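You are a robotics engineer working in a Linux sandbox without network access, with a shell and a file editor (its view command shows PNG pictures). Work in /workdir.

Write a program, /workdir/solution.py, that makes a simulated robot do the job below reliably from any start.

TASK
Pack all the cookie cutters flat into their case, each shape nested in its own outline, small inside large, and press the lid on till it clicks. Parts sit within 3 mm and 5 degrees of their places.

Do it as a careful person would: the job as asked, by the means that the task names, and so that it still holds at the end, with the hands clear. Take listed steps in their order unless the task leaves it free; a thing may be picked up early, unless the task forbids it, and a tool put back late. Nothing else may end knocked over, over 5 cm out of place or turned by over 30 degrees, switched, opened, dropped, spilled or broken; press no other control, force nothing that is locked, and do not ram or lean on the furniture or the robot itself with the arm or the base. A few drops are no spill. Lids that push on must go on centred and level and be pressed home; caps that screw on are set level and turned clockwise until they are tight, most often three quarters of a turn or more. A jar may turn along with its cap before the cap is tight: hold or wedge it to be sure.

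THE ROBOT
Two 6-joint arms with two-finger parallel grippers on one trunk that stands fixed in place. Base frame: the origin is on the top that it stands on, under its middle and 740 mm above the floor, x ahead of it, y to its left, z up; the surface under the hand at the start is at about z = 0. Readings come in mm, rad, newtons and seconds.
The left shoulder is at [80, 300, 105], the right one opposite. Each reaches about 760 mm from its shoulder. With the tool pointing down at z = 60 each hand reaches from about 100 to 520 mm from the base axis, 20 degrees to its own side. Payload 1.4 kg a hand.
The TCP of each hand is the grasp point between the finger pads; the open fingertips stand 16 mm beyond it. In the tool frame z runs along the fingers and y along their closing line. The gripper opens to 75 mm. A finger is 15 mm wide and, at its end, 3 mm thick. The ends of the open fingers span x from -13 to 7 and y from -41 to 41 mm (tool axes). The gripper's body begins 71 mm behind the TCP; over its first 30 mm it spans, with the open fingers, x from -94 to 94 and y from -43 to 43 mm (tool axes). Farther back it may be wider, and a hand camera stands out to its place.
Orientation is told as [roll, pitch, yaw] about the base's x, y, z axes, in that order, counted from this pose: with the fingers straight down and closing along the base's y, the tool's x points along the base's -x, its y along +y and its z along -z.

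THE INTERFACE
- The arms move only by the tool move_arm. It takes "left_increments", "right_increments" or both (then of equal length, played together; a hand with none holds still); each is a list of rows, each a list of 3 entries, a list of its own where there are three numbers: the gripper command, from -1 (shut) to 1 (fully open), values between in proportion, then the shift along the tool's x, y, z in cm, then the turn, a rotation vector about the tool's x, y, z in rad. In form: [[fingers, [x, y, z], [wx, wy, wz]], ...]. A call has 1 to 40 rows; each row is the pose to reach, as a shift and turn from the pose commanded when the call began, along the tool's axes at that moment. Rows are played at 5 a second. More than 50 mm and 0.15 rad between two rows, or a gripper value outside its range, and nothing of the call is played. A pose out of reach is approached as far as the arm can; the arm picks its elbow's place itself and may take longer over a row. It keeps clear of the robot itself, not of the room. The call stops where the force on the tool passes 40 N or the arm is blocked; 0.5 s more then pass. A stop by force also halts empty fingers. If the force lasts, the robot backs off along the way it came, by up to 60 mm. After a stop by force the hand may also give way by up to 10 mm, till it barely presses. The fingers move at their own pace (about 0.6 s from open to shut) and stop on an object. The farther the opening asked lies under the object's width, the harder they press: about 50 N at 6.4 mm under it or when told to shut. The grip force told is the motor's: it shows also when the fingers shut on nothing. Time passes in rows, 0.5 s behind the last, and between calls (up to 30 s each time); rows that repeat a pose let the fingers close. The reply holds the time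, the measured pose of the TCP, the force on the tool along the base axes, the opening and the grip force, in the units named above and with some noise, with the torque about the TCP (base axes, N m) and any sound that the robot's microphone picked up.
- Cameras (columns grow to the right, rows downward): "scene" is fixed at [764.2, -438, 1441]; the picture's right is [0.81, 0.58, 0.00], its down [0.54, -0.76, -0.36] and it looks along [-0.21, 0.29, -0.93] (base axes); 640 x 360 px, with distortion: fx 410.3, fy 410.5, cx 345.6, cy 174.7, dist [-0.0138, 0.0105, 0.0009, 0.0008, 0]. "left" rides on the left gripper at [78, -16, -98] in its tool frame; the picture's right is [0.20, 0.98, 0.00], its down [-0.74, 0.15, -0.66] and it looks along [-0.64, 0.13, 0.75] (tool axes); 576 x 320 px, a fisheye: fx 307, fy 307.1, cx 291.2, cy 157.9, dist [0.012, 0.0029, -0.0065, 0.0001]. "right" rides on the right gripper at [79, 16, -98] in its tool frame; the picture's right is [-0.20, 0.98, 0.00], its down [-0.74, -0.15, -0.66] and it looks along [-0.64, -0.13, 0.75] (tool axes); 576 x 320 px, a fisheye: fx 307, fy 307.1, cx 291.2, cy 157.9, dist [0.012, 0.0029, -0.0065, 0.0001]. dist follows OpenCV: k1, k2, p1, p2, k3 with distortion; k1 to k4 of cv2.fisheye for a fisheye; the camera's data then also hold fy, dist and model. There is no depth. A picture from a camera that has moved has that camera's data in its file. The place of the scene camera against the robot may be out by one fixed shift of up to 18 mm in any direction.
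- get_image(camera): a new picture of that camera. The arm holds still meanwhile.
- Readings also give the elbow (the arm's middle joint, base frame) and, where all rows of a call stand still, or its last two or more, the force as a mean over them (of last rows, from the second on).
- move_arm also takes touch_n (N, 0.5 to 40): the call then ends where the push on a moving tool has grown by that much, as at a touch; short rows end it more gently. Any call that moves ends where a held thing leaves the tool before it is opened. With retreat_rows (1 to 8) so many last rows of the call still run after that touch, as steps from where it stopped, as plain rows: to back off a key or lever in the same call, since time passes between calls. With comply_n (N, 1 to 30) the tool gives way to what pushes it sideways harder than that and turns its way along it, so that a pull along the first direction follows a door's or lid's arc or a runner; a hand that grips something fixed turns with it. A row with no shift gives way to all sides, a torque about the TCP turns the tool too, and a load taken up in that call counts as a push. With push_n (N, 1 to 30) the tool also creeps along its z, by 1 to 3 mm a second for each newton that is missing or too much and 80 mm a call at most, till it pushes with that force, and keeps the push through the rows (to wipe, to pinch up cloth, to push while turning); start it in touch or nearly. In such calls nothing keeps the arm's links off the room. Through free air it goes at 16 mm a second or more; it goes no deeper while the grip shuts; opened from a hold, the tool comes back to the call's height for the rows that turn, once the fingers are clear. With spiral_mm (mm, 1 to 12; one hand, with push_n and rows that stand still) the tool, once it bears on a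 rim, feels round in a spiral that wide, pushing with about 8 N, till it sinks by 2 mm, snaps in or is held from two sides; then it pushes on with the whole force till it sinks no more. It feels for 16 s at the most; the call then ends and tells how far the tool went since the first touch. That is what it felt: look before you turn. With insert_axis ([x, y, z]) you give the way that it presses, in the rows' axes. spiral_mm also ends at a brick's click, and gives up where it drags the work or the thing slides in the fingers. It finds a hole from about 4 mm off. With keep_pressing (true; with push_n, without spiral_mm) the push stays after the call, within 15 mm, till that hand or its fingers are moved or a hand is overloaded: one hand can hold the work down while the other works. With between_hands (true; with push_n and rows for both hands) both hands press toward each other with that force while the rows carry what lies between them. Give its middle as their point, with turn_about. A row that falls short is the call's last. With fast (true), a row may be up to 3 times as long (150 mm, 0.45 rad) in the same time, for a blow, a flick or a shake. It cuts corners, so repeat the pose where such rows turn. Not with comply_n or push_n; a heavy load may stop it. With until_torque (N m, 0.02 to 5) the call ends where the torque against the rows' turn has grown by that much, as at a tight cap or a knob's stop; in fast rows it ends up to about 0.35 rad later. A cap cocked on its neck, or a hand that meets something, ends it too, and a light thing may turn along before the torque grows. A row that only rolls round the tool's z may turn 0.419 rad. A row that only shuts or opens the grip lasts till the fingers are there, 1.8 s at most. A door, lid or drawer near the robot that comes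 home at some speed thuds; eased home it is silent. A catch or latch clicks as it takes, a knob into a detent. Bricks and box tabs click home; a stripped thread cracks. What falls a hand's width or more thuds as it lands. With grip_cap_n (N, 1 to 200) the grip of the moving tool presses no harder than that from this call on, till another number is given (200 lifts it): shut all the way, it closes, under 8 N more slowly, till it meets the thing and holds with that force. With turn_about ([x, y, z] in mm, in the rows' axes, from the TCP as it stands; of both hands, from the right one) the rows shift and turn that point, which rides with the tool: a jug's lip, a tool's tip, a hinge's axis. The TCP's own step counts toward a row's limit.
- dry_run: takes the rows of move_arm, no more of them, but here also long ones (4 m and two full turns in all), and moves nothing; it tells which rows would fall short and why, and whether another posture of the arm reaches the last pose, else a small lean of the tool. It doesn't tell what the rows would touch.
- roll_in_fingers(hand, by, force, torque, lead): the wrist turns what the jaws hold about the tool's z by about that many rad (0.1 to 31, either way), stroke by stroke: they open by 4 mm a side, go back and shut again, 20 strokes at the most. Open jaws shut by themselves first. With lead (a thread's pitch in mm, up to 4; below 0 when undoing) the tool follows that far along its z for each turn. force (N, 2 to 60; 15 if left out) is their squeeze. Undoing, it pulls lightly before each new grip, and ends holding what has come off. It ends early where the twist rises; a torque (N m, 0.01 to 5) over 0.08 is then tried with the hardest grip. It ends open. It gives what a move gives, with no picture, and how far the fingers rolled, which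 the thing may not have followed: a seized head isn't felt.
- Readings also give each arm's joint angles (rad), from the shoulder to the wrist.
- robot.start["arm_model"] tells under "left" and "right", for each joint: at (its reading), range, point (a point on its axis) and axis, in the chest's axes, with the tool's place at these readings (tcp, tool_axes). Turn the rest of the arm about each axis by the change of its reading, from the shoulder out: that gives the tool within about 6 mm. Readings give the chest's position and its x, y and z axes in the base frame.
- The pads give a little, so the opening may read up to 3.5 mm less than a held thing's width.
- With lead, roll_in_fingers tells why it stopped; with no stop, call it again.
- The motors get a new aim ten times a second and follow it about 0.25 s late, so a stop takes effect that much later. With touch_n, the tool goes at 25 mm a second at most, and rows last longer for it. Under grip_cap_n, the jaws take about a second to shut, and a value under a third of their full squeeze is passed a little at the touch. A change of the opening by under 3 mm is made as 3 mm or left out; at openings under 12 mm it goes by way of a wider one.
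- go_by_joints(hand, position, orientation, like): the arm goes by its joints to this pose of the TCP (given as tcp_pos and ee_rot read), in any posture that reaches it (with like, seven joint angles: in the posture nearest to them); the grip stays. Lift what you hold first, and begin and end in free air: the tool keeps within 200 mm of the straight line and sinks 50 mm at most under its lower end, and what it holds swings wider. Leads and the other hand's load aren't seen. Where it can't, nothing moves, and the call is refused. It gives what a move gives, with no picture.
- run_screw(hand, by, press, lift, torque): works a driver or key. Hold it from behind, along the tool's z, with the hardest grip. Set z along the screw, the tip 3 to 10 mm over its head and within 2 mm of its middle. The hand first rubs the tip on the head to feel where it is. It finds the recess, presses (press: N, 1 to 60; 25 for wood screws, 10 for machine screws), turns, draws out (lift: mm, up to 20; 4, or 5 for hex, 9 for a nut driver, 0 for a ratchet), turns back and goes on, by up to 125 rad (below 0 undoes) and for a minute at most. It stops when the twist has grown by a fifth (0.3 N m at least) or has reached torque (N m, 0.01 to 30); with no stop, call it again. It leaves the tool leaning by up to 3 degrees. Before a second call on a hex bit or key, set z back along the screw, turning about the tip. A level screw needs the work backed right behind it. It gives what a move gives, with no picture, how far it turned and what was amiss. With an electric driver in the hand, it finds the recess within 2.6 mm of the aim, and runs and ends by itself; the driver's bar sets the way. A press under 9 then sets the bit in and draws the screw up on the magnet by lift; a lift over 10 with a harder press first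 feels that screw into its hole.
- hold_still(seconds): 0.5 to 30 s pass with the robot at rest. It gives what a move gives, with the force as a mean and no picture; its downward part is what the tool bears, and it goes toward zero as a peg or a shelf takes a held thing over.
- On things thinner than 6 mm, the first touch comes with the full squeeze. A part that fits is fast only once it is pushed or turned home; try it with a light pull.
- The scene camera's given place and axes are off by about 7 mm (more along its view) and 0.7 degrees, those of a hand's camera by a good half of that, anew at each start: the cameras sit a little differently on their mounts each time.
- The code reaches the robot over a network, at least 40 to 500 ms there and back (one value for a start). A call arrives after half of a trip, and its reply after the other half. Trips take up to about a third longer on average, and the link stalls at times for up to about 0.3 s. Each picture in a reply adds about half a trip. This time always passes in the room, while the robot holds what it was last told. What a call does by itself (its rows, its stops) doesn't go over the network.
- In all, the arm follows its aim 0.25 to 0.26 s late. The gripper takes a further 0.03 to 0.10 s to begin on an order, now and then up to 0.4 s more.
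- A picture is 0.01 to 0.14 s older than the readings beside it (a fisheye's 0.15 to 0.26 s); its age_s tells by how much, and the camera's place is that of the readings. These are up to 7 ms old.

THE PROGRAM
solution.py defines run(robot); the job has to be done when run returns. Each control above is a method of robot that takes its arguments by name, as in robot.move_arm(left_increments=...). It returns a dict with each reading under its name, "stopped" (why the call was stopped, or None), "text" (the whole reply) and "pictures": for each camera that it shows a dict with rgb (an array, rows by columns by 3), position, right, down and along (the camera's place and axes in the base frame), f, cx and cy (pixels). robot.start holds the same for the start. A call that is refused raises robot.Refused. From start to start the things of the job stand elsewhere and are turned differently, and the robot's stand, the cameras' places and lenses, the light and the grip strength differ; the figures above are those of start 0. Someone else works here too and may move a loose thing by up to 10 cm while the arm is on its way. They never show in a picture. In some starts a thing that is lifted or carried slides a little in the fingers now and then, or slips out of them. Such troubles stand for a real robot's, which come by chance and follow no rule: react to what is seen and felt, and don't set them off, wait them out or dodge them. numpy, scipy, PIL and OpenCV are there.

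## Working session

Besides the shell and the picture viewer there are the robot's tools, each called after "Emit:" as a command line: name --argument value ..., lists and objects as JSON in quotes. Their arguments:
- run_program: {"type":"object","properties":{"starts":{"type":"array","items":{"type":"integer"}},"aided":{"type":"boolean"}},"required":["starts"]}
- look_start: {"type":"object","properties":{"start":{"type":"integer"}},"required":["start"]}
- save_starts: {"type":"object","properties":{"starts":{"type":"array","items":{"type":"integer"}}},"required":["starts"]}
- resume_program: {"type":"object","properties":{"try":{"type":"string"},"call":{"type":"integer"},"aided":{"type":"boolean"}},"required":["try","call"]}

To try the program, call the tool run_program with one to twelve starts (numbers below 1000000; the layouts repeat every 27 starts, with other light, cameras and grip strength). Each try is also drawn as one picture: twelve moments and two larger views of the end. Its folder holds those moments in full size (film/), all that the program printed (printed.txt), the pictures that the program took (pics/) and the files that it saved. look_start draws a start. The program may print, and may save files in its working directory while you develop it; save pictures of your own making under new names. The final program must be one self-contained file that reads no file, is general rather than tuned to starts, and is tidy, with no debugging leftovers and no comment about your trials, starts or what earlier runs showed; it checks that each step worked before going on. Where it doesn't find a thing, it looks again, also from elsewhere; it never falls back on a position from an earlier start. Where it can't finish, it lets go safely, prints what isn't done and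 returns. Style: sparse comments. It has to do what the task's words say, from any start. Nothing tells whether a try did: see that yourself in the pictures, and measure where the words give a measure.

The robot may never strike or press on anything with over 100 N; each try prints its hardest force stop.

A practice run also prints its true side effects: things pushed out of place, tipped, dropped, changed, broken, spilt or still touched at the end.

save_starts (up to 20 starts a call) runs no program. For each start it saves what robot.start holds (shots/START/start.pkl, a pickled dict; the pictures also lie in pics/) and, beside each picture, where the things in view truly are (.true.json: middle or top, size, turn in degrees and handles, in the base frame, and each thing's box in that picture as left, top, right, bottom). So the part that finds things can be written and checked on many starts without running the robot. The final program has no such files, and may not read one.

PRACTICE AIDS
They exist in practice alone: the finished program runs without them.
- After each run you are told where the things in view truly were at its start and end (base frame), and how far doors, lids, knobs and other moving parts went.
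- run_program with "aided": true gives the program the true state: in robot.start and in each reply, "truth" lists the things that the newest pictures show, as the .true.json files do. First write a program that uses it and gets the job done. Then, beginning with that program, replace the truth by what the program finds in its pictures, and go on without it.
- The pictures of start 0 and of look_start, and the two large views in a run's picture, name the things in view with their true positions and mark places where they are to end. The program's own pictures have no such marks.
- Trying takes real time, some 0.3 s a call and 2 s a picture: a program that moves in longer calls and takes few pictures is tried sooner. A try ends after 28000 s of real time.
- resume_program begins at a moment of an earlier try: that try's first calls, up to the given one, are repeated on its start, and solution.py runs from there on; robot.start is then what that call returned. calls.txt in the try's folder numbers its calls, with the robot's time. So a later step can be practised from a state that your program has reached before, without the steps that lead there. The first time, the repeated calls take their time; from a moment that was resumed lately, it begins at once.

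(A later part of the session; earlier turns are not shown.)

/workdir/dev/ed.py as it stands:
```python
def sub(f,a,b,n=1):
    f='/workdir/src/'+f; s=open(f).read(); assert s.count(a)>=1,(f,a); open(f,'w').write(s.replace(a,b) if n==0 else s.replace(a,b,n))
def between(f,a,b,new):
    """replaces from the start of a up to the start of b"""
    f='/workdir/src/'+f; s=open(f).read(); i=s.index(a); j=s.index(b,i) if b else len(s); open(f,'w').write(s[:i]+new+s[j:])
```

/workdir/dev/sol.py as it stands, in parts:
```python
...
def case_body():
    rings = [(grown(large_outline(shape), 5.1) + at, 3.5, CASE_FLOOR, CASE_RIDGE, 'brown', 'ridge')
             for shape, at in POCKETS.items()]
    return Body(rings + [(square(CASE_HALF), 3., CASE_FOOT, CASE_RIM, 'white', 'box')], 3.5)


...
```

```bash
cd /workdir && cat src/75_pack.py src/80_lid.py src/90_run.py; cat dev/harness.py dev/m1.py dev/m2.py dev/build.sh dev/lg.sh
```

```text
class Packer(Worker):
    """Packs the cutters from the smallest on, each larger one lowered over those in its pocket."""

    def fit_packed(self, view, case, cutter, spread, reaches=(6, 4, 3, 2, 2)):
        others = [(c.body, case @ c.place) for c in self.table.nests[cutter.shape] if c is not cutter]
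        return view.fit(cutter.body, case @ cutter.place, spread, reaches, others + self.load_in_view() + [(case_body(), case)])

    def see_inner(self, view, case, cutter):
        """Measures a packed cutter that the held one partly hides."""
        fit = self.fit_packed(view, case, cutter, (3, 3, .3, .008, .008, .08))
        steady = self.fit_packed(view, case, cutter, (.1, .1, .1, .002, .002, .002), (2, 2))
        log('  nest', cutter.level, fit.share, steady.share, fit.count, twist(inv(self.table.seat(cutter.shape)) @ inv(case) @ fit.place) * [1, 1, 1, 1e3, 1e3, 1e3], quiet=True)  #D
        if fit.good(min(max(steady.share + .17, .5), .75), 20):
            cutter.place = levelled(inv(case) @ fit.place, CASE_FLOOR)
        elif not steady.good(.25, 10):
            raise Trouble(f'the {cutter} does not show in its pocket')

    def see_pocket(self, seat, over_nest):
        """Where the held cutter has to go: on its seat, or else round the one that stands there."""
        view, cutter, before = self.look(), self.held, self.table.case
        case = self.see_case(view)
        self.see_held(view, case)
        if case is None or gap(before, self.table.case)[0] > 20:
            raise Trouble('the case is not where it was')
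        if over_nest:
            inner = self.table.nests[cutter.shape][-1]
            self.see_inner(view, case, inner)
            turn = wrap(yaw_of(inner.place) - yaw_of(seat), 2 * PI / SYMMETRY[cutter.shape])
            seat = flat(*inner.place[:2, 3], yaw_of(seat) + turn, CASE_FLOOR)
        goal = self.arm.camera() @ case @ seat
        if cutter.shape == 'round':
            goal = goal @ flat(0, 0, yaw_of(inv(goal) @ self.arm.tool() @ self.grasp))
        return goal

    def tolerance(self):
        return np.array([.55, .55, 1.6, .032, .032, 1 if self.held.shape == 'round' else .022])

    def line_up(self, seat, over_nest, height):
        """Holds the cutter that high right over its goal."""
        arm, tolerance = self.arm, self.tolerance()
        threaded = bool(self.table.nests[self.held.shape]) and not over_nest
        for attempt in range(8):
            goal = raised(self.see_pocket(seat, over_nest), height)
            miss = arm.miss(self.grasp, goal)
            log('line up', height, miss * [1, 1, 1, 1e3, 1e3, 1e3], norm(miss / tolerance))  #D
            if norm(miss / tolerance / [1, 1, 1, 2, 2, 1]) < 1.2 + .15 * attempt:
                return goal
            if self.plan.rate(goal @ inv(self.grasp), arm.width, [self.held.shape], 0) == np.inf:
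                raise Trouble(f'the {self.held} sits too badly in the fingers')
            if not threaded and (norm(miss[:2]) > 5 or miss[2] > 8 or norm(miss[3:]) > .08):
                self.move([arm.angles(raised(goal, 6) @ inv(self.grasp))], step=8)
            arm.trim(self.grasp, goal, tolerance, 4 + int(max(miss[2], 0) / 6))
        raise Trouble(f'the {self.held} could not be lined up')

    def pass_rim(self, seat, over_nest, rim):
        """Lowers the held cutter past a rim of that height."""
        arm, tolerance = self.arm, self.tolerance() * [.9, .9, .75, 1.7, 1.7, 1.4]
        for _ in range(4):
            goal = raised(self.line_up(seat, over_nest, rim + 3.5), -7.5)
            arm.edge_toward(self.grasp, goal, tolerance, 8)
            if arm.miss(self.grasp, goal)[2] > 1.8:
                arm.trim(self.grasp, goal, tolerance, 2)
            miss = arm.miss(self.grasp, self.see_pocket(seat, over_nest))
            log('passed', rim, miss * [1, 1, 1, 1e3, 1e3, 1e3])  #D
            if miss[2] + 20 * norm(miss[3:5]) < rim - .5 and norm(miss[:2]) < 1.8:
                return
        raise Trouble(f'the {self.held} does not go in')

    def insert(self):
        """Sets the held cutter into its pocket. False if this grip does not allow it."""
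        arm, plan, table, cutter = self.arm, self.plan, self.table, self.held
        if arm is not self.main or not table.due(cutter) or tilt_of(self.grasp @ DOWN) > .5 or arm.width < 15:
            return False
        seats = [table.seat(cutter.shape, k) for k in range(SYMMETRY[cutter.shape])]
        costs = [plan.rate(table.case @ seat @ inv(self.grasp), arm.width + 14, [cutter.shape]) for seat in seats]
        seat = seats[np.argmin(costs)]
        if min(costs) == np.inf or not self.go_to_first([raised(table.case @ seat, HEIGHT + 13) @ inv(self.grasp)]):
            return False
        if table.nests[cutter.shape]:
            self.pass_rim(seat, True, HEIGHT)
        try:
            self.pass_rim(seat, False, CASE_RIDGE - CASE_FLOOR)
        except Trouble as trouble:
            log('low trouble', trouble)  #D
            miss = arm.miss(self.grasp, table.case @ seat)
            if arm.width < self.held_width - 12 or norm(miss[:2]) > 3 or miss[2] > 12:
                raise
        cutter.place = levelled(inv(table.case) @ arm.tool() @ self.grasp, CASE_FLOOR)
        table.nests[cutter.shape].append(cutter)
        self.let_go()
        self.check_nest(cutter.shape, at_hand=True)
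        return True

    def off_seat(self, cutter):
        """The cutter's distance and turn from its seat, as a share of what is allowed."""
        off = inv(self.table.seat(cutter.shape)) @ cutter.place
        turn = wrap(yaw_of(off), 2 * PI / SYMMETRY[cutter.shape]) * (cutter.shape != 'round')
        return max(norm(off[:3, 3]) / 3, abs(turn) / np.radians(5), tilt_of(off) / np.radians(5))

    def measure_nest(self, view, case, nest):
        """How far each cutter of a nest is off its seat; nan for those that do not show."""
        outer, off = nest[-1], np.full(len(nest), np.nan)
        lying, free = (self.fit_packed(view, case, outer, spread) for spread in ((3, 3, .4, .008, .008, .08), (4, 4, 4, .1, .1, .1)))
        log('CHECK', str(outer), lying.share, free.share, twist(inv(case @ self.table.seat(outer.shape)) @ lying.place)[:2], twist(inv(case @ self.table.seat(outer.shape)) @ free.place)[:5] * [1, 1, 1, 1e3, 1e3])  #D
        if lying.good(max(.62, free.share - .12)):
            outer.place = levelled(inv(case) @ lying.place, CASE_FLOOR)
            off[-1] = self.off_seat(outer)
        elif free.good(.75):
            outer.place = inv(case) @ free.place
            off[-1] = max(self.off_seat(outer), .76)
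        for k, cutter in enumerate(nest[:-1]):
            fit = self.fit_packed(view, case, cutter, (1.5, 1.5, .3, .008, .008, .03), (3, 2, 2))
            if fit.good(.6, 20):
                cutter.place = levelled(inv(case) @ fit.place, CASE_FLOOR)
                off[k] = self.off_seat(cutter)
        log('  inner', off * 3)  #D
        return off

    def check_nest(self, shape, at_hand=False):
        """Looks at a nest, from more sides if in doubt. Cutters that sit badly count as loose again."""
        table = self.table
        nest = table.nests[shape]
        votes = np.zeros(len(nest))
        for attempt in range(-at_hand, 4):
            view = self.go_and_look(apply(table.case @ table.seat(shape), HEIGHT * UP), attempt) if attempt >= 0 else self.look()
            case = self.see_case(view)
            if case is None:
                self.find_case()
                continue
            off = self.measure_nest(view, case, nest)
            if off[-1] < .75 and not (off[:-1] > .8).any():
                return
            votes += off > .75
            if votes.max() >= 3:
                break
        first = np.argmax(votes >= 2) if votes.max() >= 2 else len(nest) - 1
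        bad = nest[first]
        while len(nest) > first:
            table.add(nest[-1], table.case @ nest.pop().place)
        raise Trouble(f'the {bad} is not on its seat')

    def find_cutter(self, spot):
        """Looks for the cutter that the table has at a spot."""
        near = spot.place[:2, 3]
        for attempt in range(3):
            cutter = self.spot_cutter(self.go_and_look(np.r_[near, HEIGHT / 2], attempt), spot.level, near, 40 + 40 * attempt)
            if cutter:
                return cutter
        self.table.remove(spot)
        self.table.empty_spots.append(spot)
        raise Trouble(f'the {spot} is not where it seemed to be')

    def search(self, level):
        """Looks all over the table for a cutter, first where the scene picture does not show it bare."""
        table = self.table
        unknown = cv2.blur(np.float32(table.top.top & ~table.top.bare), (61, 61))
        targets = [xy for xy in GRID[::58, ::58].reshape(-1, 2)
                   if table.top.overhang[cell(xy)] < 30 and self.plan.polar(xy)[1] < 780]
        for xy in [table.case[:2, 3]] + sorted(targets, key=lambda xy: -unknown[cell(xy)]):
            view = self.go_and_look(np.r_[xy, HEIGHT / 2], len(self.plan.shunned), heights=(150, 200))
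            self.spot_cutter(view, level, xy, 130)
            self.survey()
            spots = [c for c in table.loose if c.level == level]
            if spots:
                return spots
        table.empty_spots.clear()
        raise Trouble(f'a {SIZES[level]} cutter was not found')

    def take(self, spot):
        cutter, plan = spot if spot.shape else self.find_cutter(spot), self.plan
        return (self.pick(cutter, plan.picks(cutter, cutter.place), self.see_again)
                or self.pick(cutter, plan.pinches(cutter), self.see_again))

    def fetch(self, level):
        """Takes a cutter of that size or one that is in its way, with the other arm if need be."""
        table = self.table
        spots = [c for c in table.loose if c.level == level] or self.search(level)
        cutter = min(spots, key=lambda c: abs(self.plan.polar(c.place[:2, 3])[1] - 330) - 1000 * bool(c.shape)
                     - 2000 * table.covers(c.place[:2, 3]))
        cutter = cutter if cutter.shape else self.find_cutter(cutter)
        if self.take(cutter):
            return
        near = [c for c in table.loose if c is not cutter and gap(c.place, cutter.place)[0] < c.radius + cutter.radius + 25]
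        if any(self.take(other) for other in sorted(near, key=lambda c: c.level)):
            return
        if self.nearer_to_idle(cutter):
            self.change_arms()
            if self.take(cutter):
                return
        trouble, cutter.shape = Trouble(f'there is no clear way to the {cutter}'), None
        raise trouble

    def stow(self):
        """Packs the held cutter, or else stands it aside for a better grip."""
        cutter, plan = self.held, self.plan
        self.attempts += 1
        if self.attempts > 1:
            self.find_case()
        if self.attempts > 3 or not self.insert():
            self.set_aside(lambda place: any(grip.cost < 50 for grip in plan.picks(cutter, place)))
            if self.attempts > 1 and self.table.nests[cutter.shape]:
                self.check_nest(cutter.shape)
        self.survey()

    def pack_next(self):
        """Packs one more cutter. True once all are in and have been looked over."""
        if self.held is None:
            if self.arm is not self.main:
                self.change_arms()
            levels = [level for level in range(4) if self.table.missing(level)]
            if not levels:
                for shape in POCKETS:
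                    self.check_nest(shape)
                return True
            self.fetch(max(levels))
        self.stow()
        return False

    def pack(self):
        if not any(self.persist(self.pack_next, 10) for _ in range(45)):
            raise Trouble('the cutters did not all go in')


class Closer(Packer):
    """Fetches the lid and presses it on."""

    def __init__(self, robot):
        super().__init__(robot)
        self.clicked = False

    def see_lid(self, lid, view=None, wide=False):
        view, back = view or self.look(), inv(self.arm.camera())
        start, others = back @ lid.place, [(case_body(), back @ self.table.case)] * (lid.place[2, 3] < 8)
        fit = view.fit(lid.body, start, (15, 15, 4, .03, .03, .1), ROUGH, others)
        for height, lean in ((0, .08), (17, .2), (CASE_RIM, .2)):
            if fit.good(.7, 50) and not (wide and height == 0):
                break
            starts = [view.slide(lid.body, back @ levelled(lid.place, height) @ flat(0, 0, turn), 60)
                      for turn in np.arange(-5, 6) * .14]
            fit = max([view.fit(lid.body, T, (25, 25, 15, lean, lean, .1), ROUGH, others * (height == 0)) for T in starts] + [fit],
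                      key=lambda f: f.count)
        log('lid', fit.share, fit.count, twist(inv(start) @ fit.place) * [1, 1, 1, 1e3, 1e3, 1e3])  #D
        if not fit.good(.55, 50):
            self.table.trust['lid'] = .35
            raise Trouble('the lid is not where it was')
        place = self.arm.camera() @ fit.place
        if tilt_of(place) < .08 and (place[2, 3] < 10 or gap(place, self.table.case)[0] > 200):
            self.arm.learn('thing', fit, wide)
            place = self.arm.camera() @ fit.place
            place = levelled(place, np.clip(place[2, 3], -3, 3))
        self.table.add(lid, place)

    def find_lid(self):
        table = self.table
        for attempt in range(4):
            if table.lid is not None:
                lid = Lid(table.lid)
                try:
                    self.see_lid(lid, self.go_and_look(apply(lid.place, LID_TOP * UP), attempt, heights=(110, 150, 200)), True)
                    return lid
                except Trouble as trouble:
                    print(f'Looking again: {trouble}.')
            self.stand_back(attempt)
        raise Trouble('the lid was not found')

    def draw_in(self, lid):
        """Pinches the rim of a far lid's knob and slides the lid nearer. False if this arm cannot."""
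        arm, plan, home = self.arm, self.plan, self.main.chain.base[:2]
        grip = self.reach(lid, (g for g in plan.knob_pinches(lid.place)[:8] if plan.lane(lid.place, g, home)), self.see_lid)
        if grip is None:
            return False
        lane = plan.lane(lid.place, grip, home)
        if lane:
            self.shut(lid, grip, 12.)
            arm.follow([arm.angles(T) for T in lane], step=16, free=False)
            self.table.lid = levelled(arm.tool() @ grip.shut)
            log('dragged', self.table.lid[:2, 3], arm.width, arm.tool()[2, 3] - lane[-1][2, 3])  #D
        self.back_off(grip)
        self.climb()
        return True

    def fetch_lid(self):
        """Ends with the lid held by an upright hand."""
        for _ in range(8):
            if self.held is not None:
                if self.attempts < 3 and tilt_of(self.grasp @ DOWN) < .36:
                    return
                self.set_aside(lambda place: any(tilt_of(g.open @ DOWN) < .2 for g in self.plan.knob_grips(place)[:1]))
            if self.arm is not self.main:
                self.change_arms()
            lid = self.find_lid()
            if self.pick(lid, self.plan.knob_grips(lid.place), self.see_lid) or self.draw_in(lid):
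                continue
            if self.nearer_to_idle(lid):
                self.change_arms()
                lid = self.find_lid()
                if self.draw_in(lid):
                    continue
            raise Trouble('the lid is out of reach')
        raise Trouble('the lid could not be brought near')

    def sight_case(self, seat):
        """The held lid hides the case, so this looks at it from either side."""
        arm, plan = self.arm, self.plan
        arm.loosen()
        over, seen = raised(seat, 16) @ inv(self.grasp), 0
        for side in (1, -1):
            shifts = [np.r_[distance * unit_at(side * angle), 0] for distance in (190, 160, 220) for angle in (1.4, 1.1, 1.7, .7)]
            poses = [pose(levelled(over @ DOWN)[:3, :3] @ (shift * [-1, 1, 1])) @ over for shift in shifts]
            if self.go_to_first([T for T in poses if plan.rate(T, arm.width) < 4]):
                view = self.look()
                self.see_held(view)
                seen += self.see_case(view, wide=True) is not None
        if not seen:
            raise Trouble('the case is not where it was')

    def seat_lid(self, corner):
        """Hooks a lowered corner of the lid over the case, draws it against the walls and levels the lid."""
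        arm, plan, table = self.arm, self.plan, self.table
        turns = [flat(0, 0, k * PI / 2, CASE_RIM) for k in range(4)]
        turn = min(turns, key=lambda T: plan.rate(table.case @ T @ inv(self.grasp), arm.width))
        self.sight_case(table.case @ turn)
        seat, way = table.case @ turn, np.r_[unit_at(PI / 4 + corner * PI / 2), 0]

        def lid_at(out, height, lean):
            return seat @ pose(out * way + height * UP, lean * np.cross(UP, way))

        if not self.go_to_first([lid_at(9, 20, .06) @ inv(self.grasp)]):
            raise Trouble('there is no clear way to the case')
        self.see_held(self.look())
        self.move([arm.angles(lid_at(9, 6, .06) @ inv(self.grasp))], step=8)
        tolerance = np.array([1.2, 1.2, 1, .012, .012, .006])
        for goal in (lid_at(9, 1.5, .06), lid_at(2, 1.5, .06)):
            arm.trim(self.grasp, goal, tolerance)
            log('seat', arm.miss(self.grasp, goal) * [1, 1, 1, 1e3, 1e3, 1e3])  #D
        for goal in (lid_at(-4, 1, .06), lid_at(-4, -3, .03), lid_at(-2, -8, 0)):
            self.move([arm.angles(goal @ inv(self.grasp))], step=4, free=False)
            log('seat', arm.miss(self.grasp, seat) * [1, 1, 1, 1e3, 1e3, 1e3])  #D
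        return seat

    def press_lid(self, seat):
        """Settles the lid with a wiggle, then presses harder and harder till it clicks."""
        arm = self.arm

        def press(q, force, step):
            order = arm.pressed(q, force)
            arm.play(arm.spaced([arm.aim, order], step, False) + [order])
            log('press', force, arm.miss(self.grasp, seat) * [1, 1, 1, 1e3, 1e3, 1e3], arm.reply[arm.side + '_force'], arm.heard)  #D
            self.clicked = 'snap' in arm.heard or 'click' in arm.heard

        arm.heard, rest = '', arm.angles(raised(seat, -8) @ inv(self.grasp))
        for turn in (0, .03, -.03, 0):
            press(rest + [0, 0, 0, 0, 0, turn], 5, 6)
        seated, rest = arm.miss(self.grasp, seat)[2] < -6.5, arm.q
        for force in (14, 20, 26, 32, 38, 46, 56):
            if seated and not self.clicked and arm.width > 20:
                press(rest, force, 9)
        arm.play(arm.spaced([arm.aim, arm.q], 14, False))
        if not self.clicked:
            raise Trouble('the lid did not click' if seated else 'the lid did not settle on the case')

    def close(self):
        if not self.clicked:
            self.fetch_lid()
            self.attempts += 1
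            self.press_lid(self.seat_lid(len(self.plan.shunned)))
        if self.held is not None:
            self.let_go(50)
        self.climb()
        lid = Lid(raised(self.table.case, CASE_RIM - 11))
        self.see_lid(lid, self.go_and_look(apply(lid.place, LID_TOP * UP), len(self.plan.shunned), heights=(150, 200)))
        log('END', twist(inv(self.table.case) @ lid.place))  #D
        if gap(lid.place, self.table.case)[0] > 45 or tilt_of(lid.place) > .06:
            raise Trouble('the lid does not lie level on the case')


def run(robot):
    job = Closer(robot)
    try:
        job.persist(job.prepare, 3)
        job.pack()
        job.persist(job.close, 12)
        print('The cutters are packed and the lid has clicked shut.')
    except Trouble as trouble:
        job.let_go_safely()
        left = [f'{SIZES[level]} {shape}' for level in range(4) for shape in job.table.missing(level)]
        print(f'Not done, as {trouble}. Not packed: {", ".join(left) or "none"}.',
              'The lid has clicked.' if job.clicked else 'The lid is not on.')

import pickle, time, traceback
LOG=[]; LIMIT=900
class Spy:
    def __init__(s,robot): s.r=robot; s.start=robot.start; s.Refused=robot.Refused
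    def __getattr__(s,name):
        def f(**kw):
            t=time.time()
            if len(LOG)>LIMIT: raise RuntimeError('call limit')
            try: r=getattr(s.r,name)(**kw)
            except s.Refused as e: LOG.append(dict(call=name,kw=kw,refused=str(e))); raise
            k=dict(r)
            if 'pictures' in k: k['pictures']={c:dict(p,rgb=cv2.imencode('.png',np.asarray(p['rgb']))[1]) for c,p in k['pictures'].items()}
            LOG.append(dict(call=name,kw=kw,r=k,dt=time.time()-t))
            if name=='get_image': log('#%d'%len(LOG),kw['camera'])
            return r
        return f
real_run=run
def run(robot):
    t=time.time()
    try: dev_main(Spy(robot))
    except Exception: log(traceback.format_exc()); print(traceback.format_exc()[-200:])
    finally:
        print('calls',len(LOG),'real',round(time.time()-t))
        if True:
            pickle.dump((robot.start,LOG),open('log.pkl','wb')); open('log.txt','w').write('\n'.join(LINES))
LIMIT=1600
def dev_main(robot): real_run(robot)
LIMIT=260
def dev_main(robot):
    P=Closer(robot)
    P.prepare(); P.table.loose=[c for c in P.table.loose]; P.persist(P.close,5)
#!/bin/bash
cd /workdir; cat src/[0-9]*.py > dev/sol.py; cp dev/sol.py solution.py
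[ -n "$1" ] && cat "$@" >> solution.py
python3 -m py_compile solution.py
#!/bin/bash
for r in "$@"; do echo == $r; grep -v '^nudge\|^follow\|^#\|^case\|^held\|^steady\|^again\|^survey\|^at grasp\|^tips\|^  nest\|^line up\|^passed\|^spot\|^  inner' /workdir/runs/$r/log.txt | sed 's/  */ /g; s/^STOP.*stops so far/STOP/' | cut -c1-${W:-150}; done
```

```bash
cd /workdir && dev/build.sh dev/harness.py dev/m2.py && echo built
```

```text
built
```

Emit:
run_program --starts '[0,3,6,12,22,14]' --aided true

```text
start 0: the program ran to its end; ended at 31 s after 21 calls; force stops 0; side effects: none; picture: runs/017_start0/film.png
truly, at the start (base frame, mm): large star cutter middle [208.0, 167.0, 11.0], turned 174.0 degrees; medium star cutter middle [325.0, -356.0, 11.0], turned -27.0 degrees; small star cutter middle [585.0, -144.0, 11.0], turned -52.0 degrees; large heart cutter middle [501.0, -429.0, 11.0], turned -73.0 degrees; medium heart cutter middle [331.0, -25.0, 11.0], turned 37.0 degrees; small heart cutter middle [649.0, -197.0, 11.0], turned -175.0 degrees; large round cutter middle [610.0, -498.0, 11.0], turned -43.0 degrees; medium round cutter middle [231.0, -176.0, 11.0], turned -63.0 degrees; small round cutter middle [622.0, -373.0, 11.0], turned -83.0 degrees; tiny round cutter middle [184.0, -65.0, 11.0], turned -57.0 degrees; large square cutter middle [708.0, -286.0, 11.0], turned -104.0 degrees; medium square cutter middle [106.0, -161.0, 11.0], turned -46.0 degrees; small square cutter middle [299.0, -119.0, 11.0], turned 46.0 degrees; cutter case lid middle [805.0, -118.0, 21.0], turned 120.0 degrees; cookie cutter case middle [438.0, -198.0, 18.0], turned -45.0 degrees
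truly, at the end (base frame, mm): large star cutter middle [208.0, 167.0, 11.0], turned 174.0 degrees; medium star cutter middle [325.0, -356.0, 11.0], turned -27.0 degrees; small star cutter middle [585.0, -144.0, 11.0], turned -52.0 degrees; large heart cutter middle [501.0, -429.0, 11.0], turned -73.0 degrees; medium heart cutter middle [331.0, -25.0, 11.0], turned 37.0 degrees; small heart cutter middle [649.0, -197.0, 11.0], turned -175.0 degrees; large round cutter middle [610.0, -498.0, 11.0], turned -43.0 degrees; small round cutter middle [622.0, -373.0, 11.0], turned -83.0 degrees; tiny round cutter middle [184.0, -65.0, 11.0], turned -57.0 degrees; large square cutter middle [708.0, -286.0, 11.0], turned -104.0 degrees; medium square cutter middle [106.0, -161.0, 11.0], turned -46.0 degrees; cutter case lid middle [805.0, -118.0, 21.0], turned 120.0 degrees; cookie cutter case middle [438.0, -198.0, 18.0], turned -45.0 degrees
case)] * (lid.place[2, 3] < 8)
                                      ~~~~~~~~~~~~~~~~~~~~~~~~~~~~~~~~~~~~~~~~^~~~~~~~~~~~~~~~~~~~~~~
TypeError: can't multiply sequence by non-int of type 'numpy.bool'

calls 21 real 28

start 3: the program ran to its end; ended at 35 s after 21 calls; force stops 0; side effects: none; picture: runs/017_start3/film.png
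truly, at the start (base frame, mm): large star cutter middle [362.0, 130.0, 11.0], turned 155.0 degrees; medium star cutter middle [127.0, -39.0, 11.0], turned -95.0 degrees; small star cutter middle [327.0, -364.0, 11.0], turned 94.0 degrees; large heart cutter middle [425.0, -616.0, 11.0], turned -151.0 degrees; medium heart cutter middle [245.0, -151.0, 11.0], turned -132.0 degrees; small heart cutter middle [498.0, -462.0, 11.0], turned -113.0 degrees; large round cutter middle [788.0, -521.0, 11.0], turned 0.0 degrees; medium round cutter middle [206.0, -248.0, 11.0], turned -38.0 degrees; small round cutter middle [753.0, -373.0, 11.0], turned -32.0 degrees; tiny round cutter middle [228.0, -63.0, 11.0], turned -61.0 degrees; large square cutter middle [278.0, -294.0, 11.0], turned 119.0 degrees; medium square cutter middle [425.0, 10.0, 11.0], turned -146.0 degrees; small square cutter middle [485.0, -52.0, 11.0], turned -9.0 degrees; cutter case lid middle [807.0, -121.0, 21.0], turned 89.0 degrees; cookie cutter case middle [438.0, -198.0, 18.0], turned -45.0 degrees
truly, at the end (base frame, mm): large star cutter middle [362.0, 130.0, 11.0], turned 155.0 degrees; medium star cutter middle [127.0, -39.0, 11.0], turned -95.0 degrees; large heart cutter middle [425.0, -616.0, 11.0], turned -151.0 degrees; medium heart cutter middle [245.0, -151.0, 11.0], turned -132.0 degrees; small heart cutter middle [498.0, -462.0, 11.0], turned -113.0 degrees; large round cutter middle [788.0, -521.0, 11.0], turned 0.0 degrees; medium round cutter middle [206.0, -248.0, 11.0], turned -38.0 degrees; small round cutter middle [753.0, -373.0, 11.0], turned -32.0 degrees; tiny round cutter middle [228.0, -63.0, 11.0], turned -61.0 degrees; large square cutter middle [278.0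, -294.0, 11.0], turned 119.0 degrees; medium square cutter middle [425.0, 10.0, 11.0], turned -146.0 degrees; small square cutter middle [485.0, -52.0, 11.0], turned -9.0 degrees; cutter case lid middle [807.0, -121.0, 21.0], turned 89.0 degrees; cookie cutter case middle [438.0, -198.0, 18.0], turned -45.0 degrees
case)] * (lid.place[2, 3] < 8)
                                      ~~~~~~~~~~~~~~~~~~~~~~~~~~~~~~~~~~~~~~~~^~~~~~~~~~~~~~~~~~~~~~~
TypeError: can't multiply sequence by non-int of type 'numpy.bool'

calls 21 real 33

start 6: the program ran to its end; ended at 26 s after 17 calls; force stops 0; side effects: none; picture: runs/017_start6/film.png
truly, at the start (base frame, mm): large star cutter middle [73.0, -132.0, 11.0], turned 39.0 degrees; medium star cutter middle [333.0, -105.0, 11.0], turned -92.0 degrees; small star cutter middle [485.0, 115.0, 11.0], turned -56.0 degrees; large heart cutter middle [614.0, -233.0, 11.0], turned -57.0 degrees; medium heart cutter middle [257.0, 14.0, 11.0], turned 72.0 degrees; small heart cutter middle [517.0, -244.0, 11.0], turned 140.0 degrees; large round cutter middle [803.0, -160.0, 11.0], turned 114.0 degrees; medium round cutter middle [422.0, -275.0, 11.0], turned 130.0 degrees; small round cutter middle [741.0, -325.0, 11.0], turned 137.0 degrees; tiny round cutter middle [257.0, -59.0, 11.0], turned -163.0 degrees; large square cutter middle [489.0, 215.0, 11.0], turned 108.0 degrees; medium square cutter middle [334.0, -383.0, 11.0], turned -94.0 degrees; small square cutter middle [255.0, 188.0, 11.0], turned 112.0 degrees; cutter case lid middle [793.0, 60.0, 21.0], turned 30.0 degrees; cookie cutter case middle [500.0, -80.0, 18.0], turned 0.0 degrees
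truly, at the end (base frame, mm): large star cutter middle [73.0, -132.0, 11.0], turned 39.0 degrees; medium star cutter middle [333.0, -105.0, 11.0], turned -92.0 degrees; small star cutter middle [485.0, 115.0, 11.0], turned -56.0 degrees; large heart cutter middle [614.0, -233.0, 11.0], turned -57.0 degrees; medium heart cutter middle [257.0, 14.0, 11.0], turned 72.0 degrees; small heart cutter middle [517.0, -244.0, 11.0], turned 140.0 degrees; large round cutter middle [803.0, -160.0, 11.0], turned 114.0 degrees; medium round cutter middle [422.0, -275.0, 11.0], turned 130.0 degrees; small round cutter middle [741.0, -325.0, 11.0], turned 137.0 degrees; tiny round cutter middle [257.0, -59.0, 11.0], turned -163.0 degrees; large square cutter middle [489.0, 215.0, 11.0], turned 108.0 degrees; small square cutter middle [255.0, 188.0, 11.0], turned 112.0 degrees; cutter case lid middle [793.0, 60.0, 21.0], turned 30.0 degrees; cookie cutter case middle [500.0, -80.0, 18.0], turned 0.0 degrees
case)] * (lid.place[2, 3] < 8)
                                      ~~~~~~~~~~~~~~~~~~~~~~~~~~~~~~~~~~~~~~~~^~~~~~~~~~~~~~~~~~~~~~~
TypeError: can't multiply sequence by non-int of type 'numpy.bool'

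calls 17 real 25

start 12: the program ran to its end; ended at 30 s after 21 calls; force stops 0; side effects: none; picture: runs/017_start12/film.png
truly, at the start (base frame, mm): large star cutter middle [79.0, 87.0, 11.0], turned 55.0 degrees; medium star cutter middle [258.0, -111.0, 11.0], turned 136.0 degrees; small star cutter middle [325.0, -291.0, 11.0], turned 30.0 degrees; large heart cutter middle [557.0, -379.0, 11.0], turned -95.0 degrees; medium heart cutter middle [358.0, 10.0, 11.0], turned 119.0 degrees; small heart cutter middle [255.0, -262.0, 11.0], turned 175.0 degrees; large round cutter middle [660.0, -302.0, 11.0], turned 62.0 degrees; medium round cutter middle [388.0, 137.0, 11.0], turned 54.0 degrees; small round cutter middle [276.0, -344.0, 11.0], turned -43.0 degrees; tiny round cutter middle [252.0, 64.0, 11.0], turned -25.0 degrees; large square cutter middle [554.0, -38.0, 11.0], turned 83.0 degrees; medium square cutter middle [148.0, -106.0, 11.0], turned 109.0 degrees; small square cutter middle [481.0, 102.0, 11.0], turned -112.0 degrees; cutter case lid middle [798.0, -156.0, 21.0], turned 43.0 degrees; cookie cutter case middle [438.0, -198.0, 18.0], turned -45.0 degrees
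truly, at the end (base frame, mm): large star cutter middle [79.0, 87.0, 11.0], turned 55.0 degrees; medium star cutter middle [258.0, -111.0, 11.0], turned 136.0 degrees; small star cutter middle [325.0, -291.0, 11.0], turned 30.0 degrees; large heart cutter middle [557.0, -379.0, 11.0], turned -95.0 degrees; medium heart cutter middle [358.0, 10.0, 11.0], turned 119.0 degrees; small heart cutter middle [255.0, -262.0, 11.0], turned 175.0 degrees; large round cutter middle [660.0, -302.0, 11.0], turned 62.0 degrees; medium round cutter middle [388.0, 137.0, 11.0], turned 54.0 degrees; small round cutter middle [276.0, -344.0, 11.0], turned -43.0 degrees; tiny round cutter middle [252.0, 64.0, 11.0], turned -25.0 degrees; large square cutter middle [554.0, -38.0, 11.0], turned 83.0 degrees; medium square cutter middle [148.0, -106.0, 11.0], turned 109.0 degrees; small square cutter middle [481.0, 102.0, 11.0], turned -112.0 degrees; cutter case lid middle [798.0, -156.0, 21.0], turned 43.0 degrees; cookie cutter case middle [438.0, -198.0, 18.0], turned -45.0 degrees
case)] * (lid.place[2, 3] < 8)
                                      ~~~~~~~~~~~~~~~~~~~~~~~~~~~~~~~~~~~~~~~~^~~~~~~~~~~~~~~~~~~~~~~
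TypeError: can't multiply sequence by non-int of type 'numpy.bool'

calls 21 real 28

start 22: the program ran to its end; ended at 33 s after 21 calls; force stops 0; side effects: none; picture: runs/017_start22/film.png
truly, at the start (base frame, mm): large star cutter middle [447.0, 402.0, 11.0], turned -68.0 degrees; medium star cutter middle [810.0, 399.0, 11.0], turned -127.0 degrees; small star cutter middle [329.0, 562.0, 11.0], turned 144.0 degrees; large heart cutter middle [259.0, 48.0, 11.0], turned -115.0 degrees; medium heart cutter middle [294.0, 465.0, 11.0], turned -93.0 degrees; small heart cutter middle [140.0, 77.0, 11.0], turned 127.0 degrees; large round cutter middle [113.0, -78.0, 11.0], turned 87.0 degrees; medium round cutter middle [468.0, 70.0, 11.0], turned 104.0 degrees; small round cutter middle [227.0, 273.0, 11.0], turned 154.0 degrees; tiny round cutter middle [626.0, 355.0, 11.0], turned -177.0 degrees; large square cutter middle [188.0, 170.0, 11.0], turned -68.0 degrees; medium square cutter middle [605.0, 223.0, 11.0], turned 62.0 degrees; small square cutter middle [273.0, 367.0, 11.0], turned 180.0 degrees; cutter case lid middle [388.0, -206.0, 21.0], turned 71.0 degrees; cookie cutter case middle [368.0, 198.0, 18.0], turned -135.0 degrees
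truly, at the end (base frame, mm): large star cutter middle [447.0, 402.0, 11.0], turned -68.0 degrees; medium star cutter middle [810.0, 399.0, 11.0], turned -127.0 degrees; small star cutter middle [329.0, 562.0, 11.0], turned 144.0 degrees; large heart cutter middle [259.0, 48.0, 11.0], turned -115.0 degrees; medium heart cutter middle [294.0, 465.0, 11.0], turned -93.0 degrees; small heart cutter middle [140.0, 77.0, 11.0], turned 127.0 degrees; large round cutter middle [113.0, -78.0, 11.0], turned 87.0 degrees; medium round cutter middle [468.0, 70.0, 11.0], turned 104.0 degrees; small round cutter middle [227.0, 273.0, 11.0], turned 154.0 degrees; tiny round cutter middle [626.0, 355.0, 11.0], turned -177.0 degrees; large square cutter middle [188.0, 170.0, 11.0], turned -68.0 degrees; medium square cutter middle [605.0, 223.0, 11.0], turned 62.0 degrees; small square cutter middle [273.0, 367.0, 11.0], turned 180.0 degrees; cutter case lid middle [388.0, -206.0, 21.0], turned 71.0 degrees; cookie cutter case middle [368.0, 198.0, 18.0], turned -135.0 degrees
case)] * (lid.place[2, 3] < 8)
                                      ~~~~~~~~~~~~~~~~~~~~~~~~~~~~~~~~~~~~~~~~^~~~~~~~~~~~~~~~~~~~~~~
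TypeError: can't multiply sequence by non-int of type 'numpy.bool'

calls 21 real 30

start 14: the program ran to its end; ended at 33 s after 21 calls; force stops 0; side effects: none; picture: runs/017_start14/film.png
truly, at the start (base frame, mm): large star cutter middle [23.0, -130.0, 11.0], turned 24.0 degrees; medium star cutter middle [253.0, 25.0, 11.0], turned -2.0 degrees; small star cutter middle [125.0, -120.0, 11.0], turned 118.0 degrees; large heart cutter middle [422.0, -499.0, 11.0], turned -161.0 degrees; medium heart cutter middle [424.0, 93.0, 11.0], turned -132.0 degrees; small heart cutter middle [426.0, -311.0, 11.0], turned 41.0 degrees; large round cutter middle [261.0, -302.0, 11.0], turned -58.0 degrees; medium round cutter middle [219.0, -223.0, 11.0], turned -126.0 degrees; small round cutter middle [609.0, 64.0, 11.0], turned 50.0 degrees; tiny round cutter middle [168.0, -21.0, 11.0], turned 29.0 degrees; large square cutter middle [485.0, -20.0, 11.0], turned -44.0 degrees; medium square cutter middle [159.0, 207.0, 11.0], turned -133.0 degrees; small square cutter middle [105.0, 73.0, 11.0], turned -147.0 degrees; cutter case lid middle [685.0, -235.0, 21.0], turned -131.0 degrees; cookie cutter case middle [368.0, -127.0, 18.0], turned -45.0 degrees
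truly, at the end (base frame, mm): large star cutter middle [23.0, -130.0, 11.0], turned 24.0 degrees; medium star cutter middle [253.0, 25.0, 11.0], turned -2.0 degrees; small star cutter middle [125.0, -120.0, 11.0], turned 118.0 degrees; large heart cutter middle [422.0, -499.0, 11.0], turned -161.0 degrees; medium heart cutter middle [424.0, 93.0, 11.0], turned -132.0 degrees; small heart cutter middle [426.0, -311.0, 11.0], turned 41.0 degrees; large round cutter middle [261.0, -302.0, 11.0], turned -58.0 degrees; medium round cutter middle [219.0, -223.0, 11.0], turned -126.0 degrees; small round cutter middle [609.0, 64.0, 11.0], turned 50.0 degrees; tiny round cutter middle [168.0, -21.0, 11.0], turned 29.0 degrees; large square cutter middle [485.0, -20.0, 11.0], turned -44.0 degrees; medium square cutter middle [159.0, 207.0, 11.0], turned -133.0 degrees; small square cutter middle [105.0, 73.0, 11.0], turned -147.0 degrees; cutter case lid middle [685.0, -235.0, 21.0], turned -131.0 degrees; cookie cutter case middle [368.0, -127.0, 18.0], turned -45.0 degrees
case)] * (lid.place[2, 3] < 8)
                                      ~~~~~~~~~~~~~~~~~~~~~~~~~~~~~~~~~~~~~~~~^~~~~~~~~~~~~~~~~~~~~~~
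TypeError: can't multiply sequence by non-int of type 'numpy.bool'

calls 21 real 31
```

```bash
cd /workdir && grep -n '\] \* (' src/*.py | cut -c1-200; cd dev && python3 - <<'E'
from ed import *
sub('80_lid.py',"""        start, others = back @ lid.place, [(case_body(), back @ self.table.case)] * (lid.place[2, 3] < 8)
""","""        start, others = back @ lid.place, [(case_body(), back @ self.table.case)] if lid.place[2, 3] < 8 else []
""")
E
cat replay.py; python3 -m pyflakes sol.py 2>&1 | head
```

```text
src/20_parts.py:123:        hit = eye + t[:, None] * (X - eye)
src/30_view.py:29:            return X[..., :2] * (a / r)[..., None] * self.focal + self.centre
src/30_view.py:33:        return np.stack([x * g + 2 * k[2] * x * y + k[3] * (s + 2 * x * x),
src/30_view.py:34:                         y * g + 2 * k[3] * x * y + k[2] * (s + 2 * y * y)], -1) * self.focal + self.centre
src/62_plan.py:17:    P = (P + np.linspace(0, 1, 40)[:, None, None] * (np.roll(P, -1, 0) - P)).reshape(-1, 2)
src/70_hand.py:54:        for place in [cutter.place for cutter in table.loose] + [table.lid] * (table.lid is not None):
src/80_lid.py:10:        start, others = back @ lid.place, [(case_body(), back @ self.table.case)] * (lid.place[2, 3] < 8)
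"""python3 replay.py RUN [solution]: replays a run's replies through the present code"""
import sys,pickle,cv2,numpy as np,importlib.util
class Replay:
    replay=True
    class Refused(Exception): pass
    class End(BaseException): pass
    def __init__(s,run,until=None): s.start,s.L=pickle.load(open(f'/workdir/runs/{run}/log.pkl','rb')); s.k=0; s.until=until or len(s.L)
    def __getattr__(s,name):
        def f(**kw):
            if s.k>=s.until: raise s.End()
            e=s.L[s.k]; s.k+=1
            if e['call']!=name: print('DIVERGED at',s.k,e['call'],name); raise s.End()
            if 'refused' in e: raise s.Refused(e['refused'])
            return unpack(e['r'])
        return f
def unpack(r):
    r=dict(r)
    if 'pictures' in r: r['pictures']={c:dict(p,rgb=cv2.imdecode(p['rgb'],1)) for c,p in r['pictures'].items()}
    return r
def module(path):
    spec=importlib.util.spec_from_file_location('m',path); m=importlib.util.module_from_spec(spec); spec.loader.exec_module(m); return m
def until(run,n,path=None):
    """state of the program just after call n"""
    m=module(path or f'/workdir/runs/{run}/solution.py'); R=Replay(run,n); keep=[]
    init=m.Worker.__init__
    def spy(self,robot): keep.append(self); init(self,robot)
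    m.Worker.__init__=spy
    look=m.Arm.look; views=[]
    def l(self):
        v=look(self); v.cam=self.camera(); v.n=R.k; views.append(v); return v
    m.Arm.look=l
    try: m.dev_main(R)
    except R.End: pass
    except m.Trouble as e: print('trouble',e)
    return m,keep[0],views
python3.13: No module named pyflakes
```

```bash
cd /workdir && dev/build.sh dev/harness.py dev/m2.py && echo built
```

```text
built
```

Emit:
run_program --starts '[0,6,14]' --aided true

```text
start 0: the program ran to its end; ended at 176 s after 89 calls; force stops 0; side effects: none; picture: runs/018_start0/film.png
truly, at the start (base frame, mm): large star cutter middle [208.0, 167.0, 11.0], turned 174.0 degrees; medium star cutter middle [325.0, -356.0, 11.0], turned -27.0 degrees; small star cutter middle [585.0, -144.0, 11.0], turned -52.0 degrees; large heart cutter middle [501.0, -429.0, 11.0], turned -73.0 degrees; medium heart cutter middle [331.0, -25.0, 11.0], turned 37.0 degrees; small heart cutter middle [649.0, -197.0, 11.0], turned -175.0 degrees; large round cutter middle [610.0, -498.0, 11.0], turned -43.0 degrees; medium round cutter middle [231.0, -176.0, 11.0], turned -63.0 degrees; small round cutter middle [622.0, -373.0, 11.0], turned -83.0 degrees; tiny round cutter middle [184.0, -65.0, 11.0], turned -57.0 degrees; large square cutter middle [708.0, -286.0, 11.0], turned -104.0 degrees; medium square cutter middle [106.0, -161.0, 11.0], turned -46.0 degrees; small square cutter middle [299.0, -119.0, 11.0], turned 46.0 degrees; cutter case lid middle [805.0, -118.0, 21.0], turned 120.0 degrees; cookie cutter case middle [438.0, -198.0, 18.0], turned -45.0 degrees
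truly, at the end (base frame, mm): large star cutter middle [208.0, 167.0, 11.0], turned 174.0 degrees; medium star cutter middle [325.0, -356.0, 11.0], turned -27.0 degrees; small star cutter middle [585.0, -144.0, 11.0], turned -52.0 degrees; large heart cutter middle [501.0, -429.0, 11.0], turned -73.0 degrees; medium heart cutter middle [331.0, -25.0, 11.0], turned 37.0 degrees; small heart cutter middle [649.0, -197.0, 11.0], turned -175.0 degrees; large round cutter middle [610.0, -498.0, 11.0], turned -43.0 degrees; small round cutter middle [622.0, -373.0, 11.0], turned -83.0 degrees; tiny round cutter middle [184.0, -65.0, 11.0], turned -57.0 degrees; large square cutter middle [708.0, -286.0, 11.0], turned -104.0 degrees; cutter case lid middle [815.0, -115.0, 21.0], turned 120.0 degrees; cookie cutter case middle [438.0, -198.0, 18.0], turned -45.0 degrees
Trying again: the fingers missed the lid.
Trying again: the fingers missed the lid.
Trying again: the fingers did not get down beside the lid.
Trying again: the lid is out of reach.
e,5)
                                                           ~~~~~~~~~^^^^^^^^^^^
  File "solution.py", line 1672, in persist
    raise Trouble(trouble)
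<run_path>.Trouble: the lid is out of reach

calls 89 real 145

start 6: the program ran to its end; ended at 396 s after 193 calls; force stops 0; side effects: none; picture: runs/018_start6/film.png
truly, at the start (base frame, mm): large star cutter middle [73.0, -132.0, 11.0], turned 39.0 degrees; medium star cutter middle [333.0, -105.0, 11.0], turned -92.0 degrees; small star cutter middle [485.0, 115.0, 11.0], turned -56.0 degrees; large heart cutter middle [614.0, -233.0, 11.0], turned -57.0 degrees; medium heart cutter middle [257.0, 14.0, 11.0], turned 72.0 degrees; small heart cutter middle [517.0, -244.0, 11.0], turned 140.0 degrees; large round cutter middle [803.0, -160.0, 11.0], turned 114.0 degrees; medium round cutter middle [422.0, -275.0, 11.0], turned 130.0 degrees; small round cutter middle [741.0, -325.0, 11.0], turned 137.0 degrees; tiny round cutter middle [257.0, -59.0, 11.0], turned -163.0 degrees; large square cutter middle [489.0, 215.0, 11.0], turned 108.0 degrees; medium square cutter middle [334.0, -383.0, 11.0], turned -94.0 degrees; small square cutter middle [255.0, 188.0, 11.0], turned 112.0 degrees; cutter case lid middle [793.0, 60.0, 21.0], turned 30.0 degrees; cookie cutter case middle [500.0, -80.0, 18.0], turned 0.0 degrees
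truly, at the end (base frame, mm): large star cutter middle [73.0, -132.0, 11.0], turned 39.0 degrees; medium star cutter middle [333.0, -105.0, 11.0], turned -92.0 degrees; small star cutter middle [485.0, 115.0, 11.0], turned -56.0 degrees; large heart cutter middle [614.0, -233.0, 11.0], turned -57.0 degrees; medium heart cutter middle [257.0, 14.0, 11.0], turned 72.0 degrees; small heart cutter middle [517.0, -244.0, 11.0], turned 140.0 degrees; large round cutter middle [803.0, -160.0, 11.0], turned 114.0 degrees; medium round cutter middle [422.0, -275.0, 11.0], turned 130.0 degrees; small round cutter middle [741.0, -325.0, 11.0], turned 137.0 degrees; tiny round cutter middle [257.0, -59.0, 11.0], turned -163.0 degrees; large square cutter middle [489.0, 215.0, 11.0], turned 108.0 degrees; medium square cutter middle [334.0, -383.0, 11.0], turned -94.0 degrees; small square cutter middle [255.0, 188.0, 11.0], turned 112.0 degrees; cutter case lid middle [802.0, 57.0, 21.0], turned 31.0 degrees; cookie cutter case middle [500.0, -80.0, 18.0], turned 0.0 degrees
Trying again: the fingers missed the lid.
Trying again: the fingers did not get down beside the lid.
Trying again: the fingers did not get down beside the lid.
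Trying again: the fingers did not get down beside the lid.
                                            ~~~~~~~~~^^^^^^^^^^^
  File "solution.py", line 1672, in persist
    raise Trouble(trouble)
<run_path>.Trouble: the fingers did not get down beside the lid

calls 193 real 366

start 14: the program ran to its end; ended at 239 s after 180 calls; force stops 0; side effects: cc lid is still touched; picture: runs/018_start14/film.png
truly, at the start (base frame, mm): large star cutter middle [23.0, -130.0, 11.0], turned 24.0 degrees; medium star cutter middle [253.0, 25.0, 11.0], turned -2.0 degrees; small star cutter middle [125.0, -120.0, 11.0], turned 118.0 degrees; large heart cutter middle [422.0, -499.0, 11.0], turned -161.0 degrees; medium heart cutter middle [424.0, 93.0, 11.0], turned -132.0 degrees; small heart cutter middle [426.0, -311.0, 11.0], turned 41.0 degrees; large round cutter middle [261.0, -302.0, 11.0], turned -58.0 degrees; medium round cutter middle [219.0, -223.0, 11.0], turned -126.0 degrees; small round cutter middle [609.0, 64.0, 11.0], turned 50.0 degrees; tiny round cutter middle [168.0, -21.0, 11.0], turned 29.0 degrees; large square cutter middle [485.0, -20.0, 11.0], turned -44.0 degrees; medium square cutter middle [159.0, 207.0, 11.0], turned -133.0 degrees; small square cutter middle [105.0, 73.0, 11.0], turned -147.0 degrees; cutter case lid middle [685.0, -235.0, 21.0], turned -131.0 degrees; cookie cutter case middle [368.0, -127.0, 18.0], turned -45.0 degrees
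truly, at the end (base frame, mm): large star cutter middle [23.0, -130.0, 11.0], turned 24.0 degrees; medium star cutter middle [253.0, 25.0, 11.0], turned -2.0 degrees; small star cutter middle [125.0, -120.0, 11.0], turned 118.0 degrees; large heart cutter middle [422.0, -499.0, 11.0], turned -161.0 degrees; medium heart cutter middle [424.0, 93.0, 11.0], turned -132.0 degrees; small heart cutter middle [426.0, -311.0, 11.0], turned 41.0 degrees; large round cutter middle [261.0, -302.0, 11.0], turned -58.0 degrees; medium round cutter middle [219.0, -223.0, 11.0], turned -126.0 degrees; small round cutter middle [609.0, 64.0, 11.0], turned 50.0 degrees; tiny round cutter middle [168.0, -21.0, 11.0], turned 29.0 degrees; large square cutter middle [485.0, -20.0, 11.0], turned -44.0 degrees; medium square cutter middle [159.0, 207.0, 11.0], turned -133.0 degrees; small square cutter middle [105.0, 73.0, 11.0], turned -147.0 degrees; cutter case lid middle [583.0, -411.0, 75.0], turned -150.0 degrees; cookie cutter case middle [368.0, -127.0, 18.0], turned -45.0 degrees
Trying again: the lid could not be brought near.
Trying again: there is no free spot for the lid.
Trying again: there is no free spot for the lid.
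Trying again: there is no free spot for the lid.
                                                      ~~~~~~~~~^^^^^^^^^^^
  File "solution.py", line 1672, in persist
    raise Trouble(trouble)
<run_path>.Trouble: there is no free spot for the lid

calls 180 real 252
```

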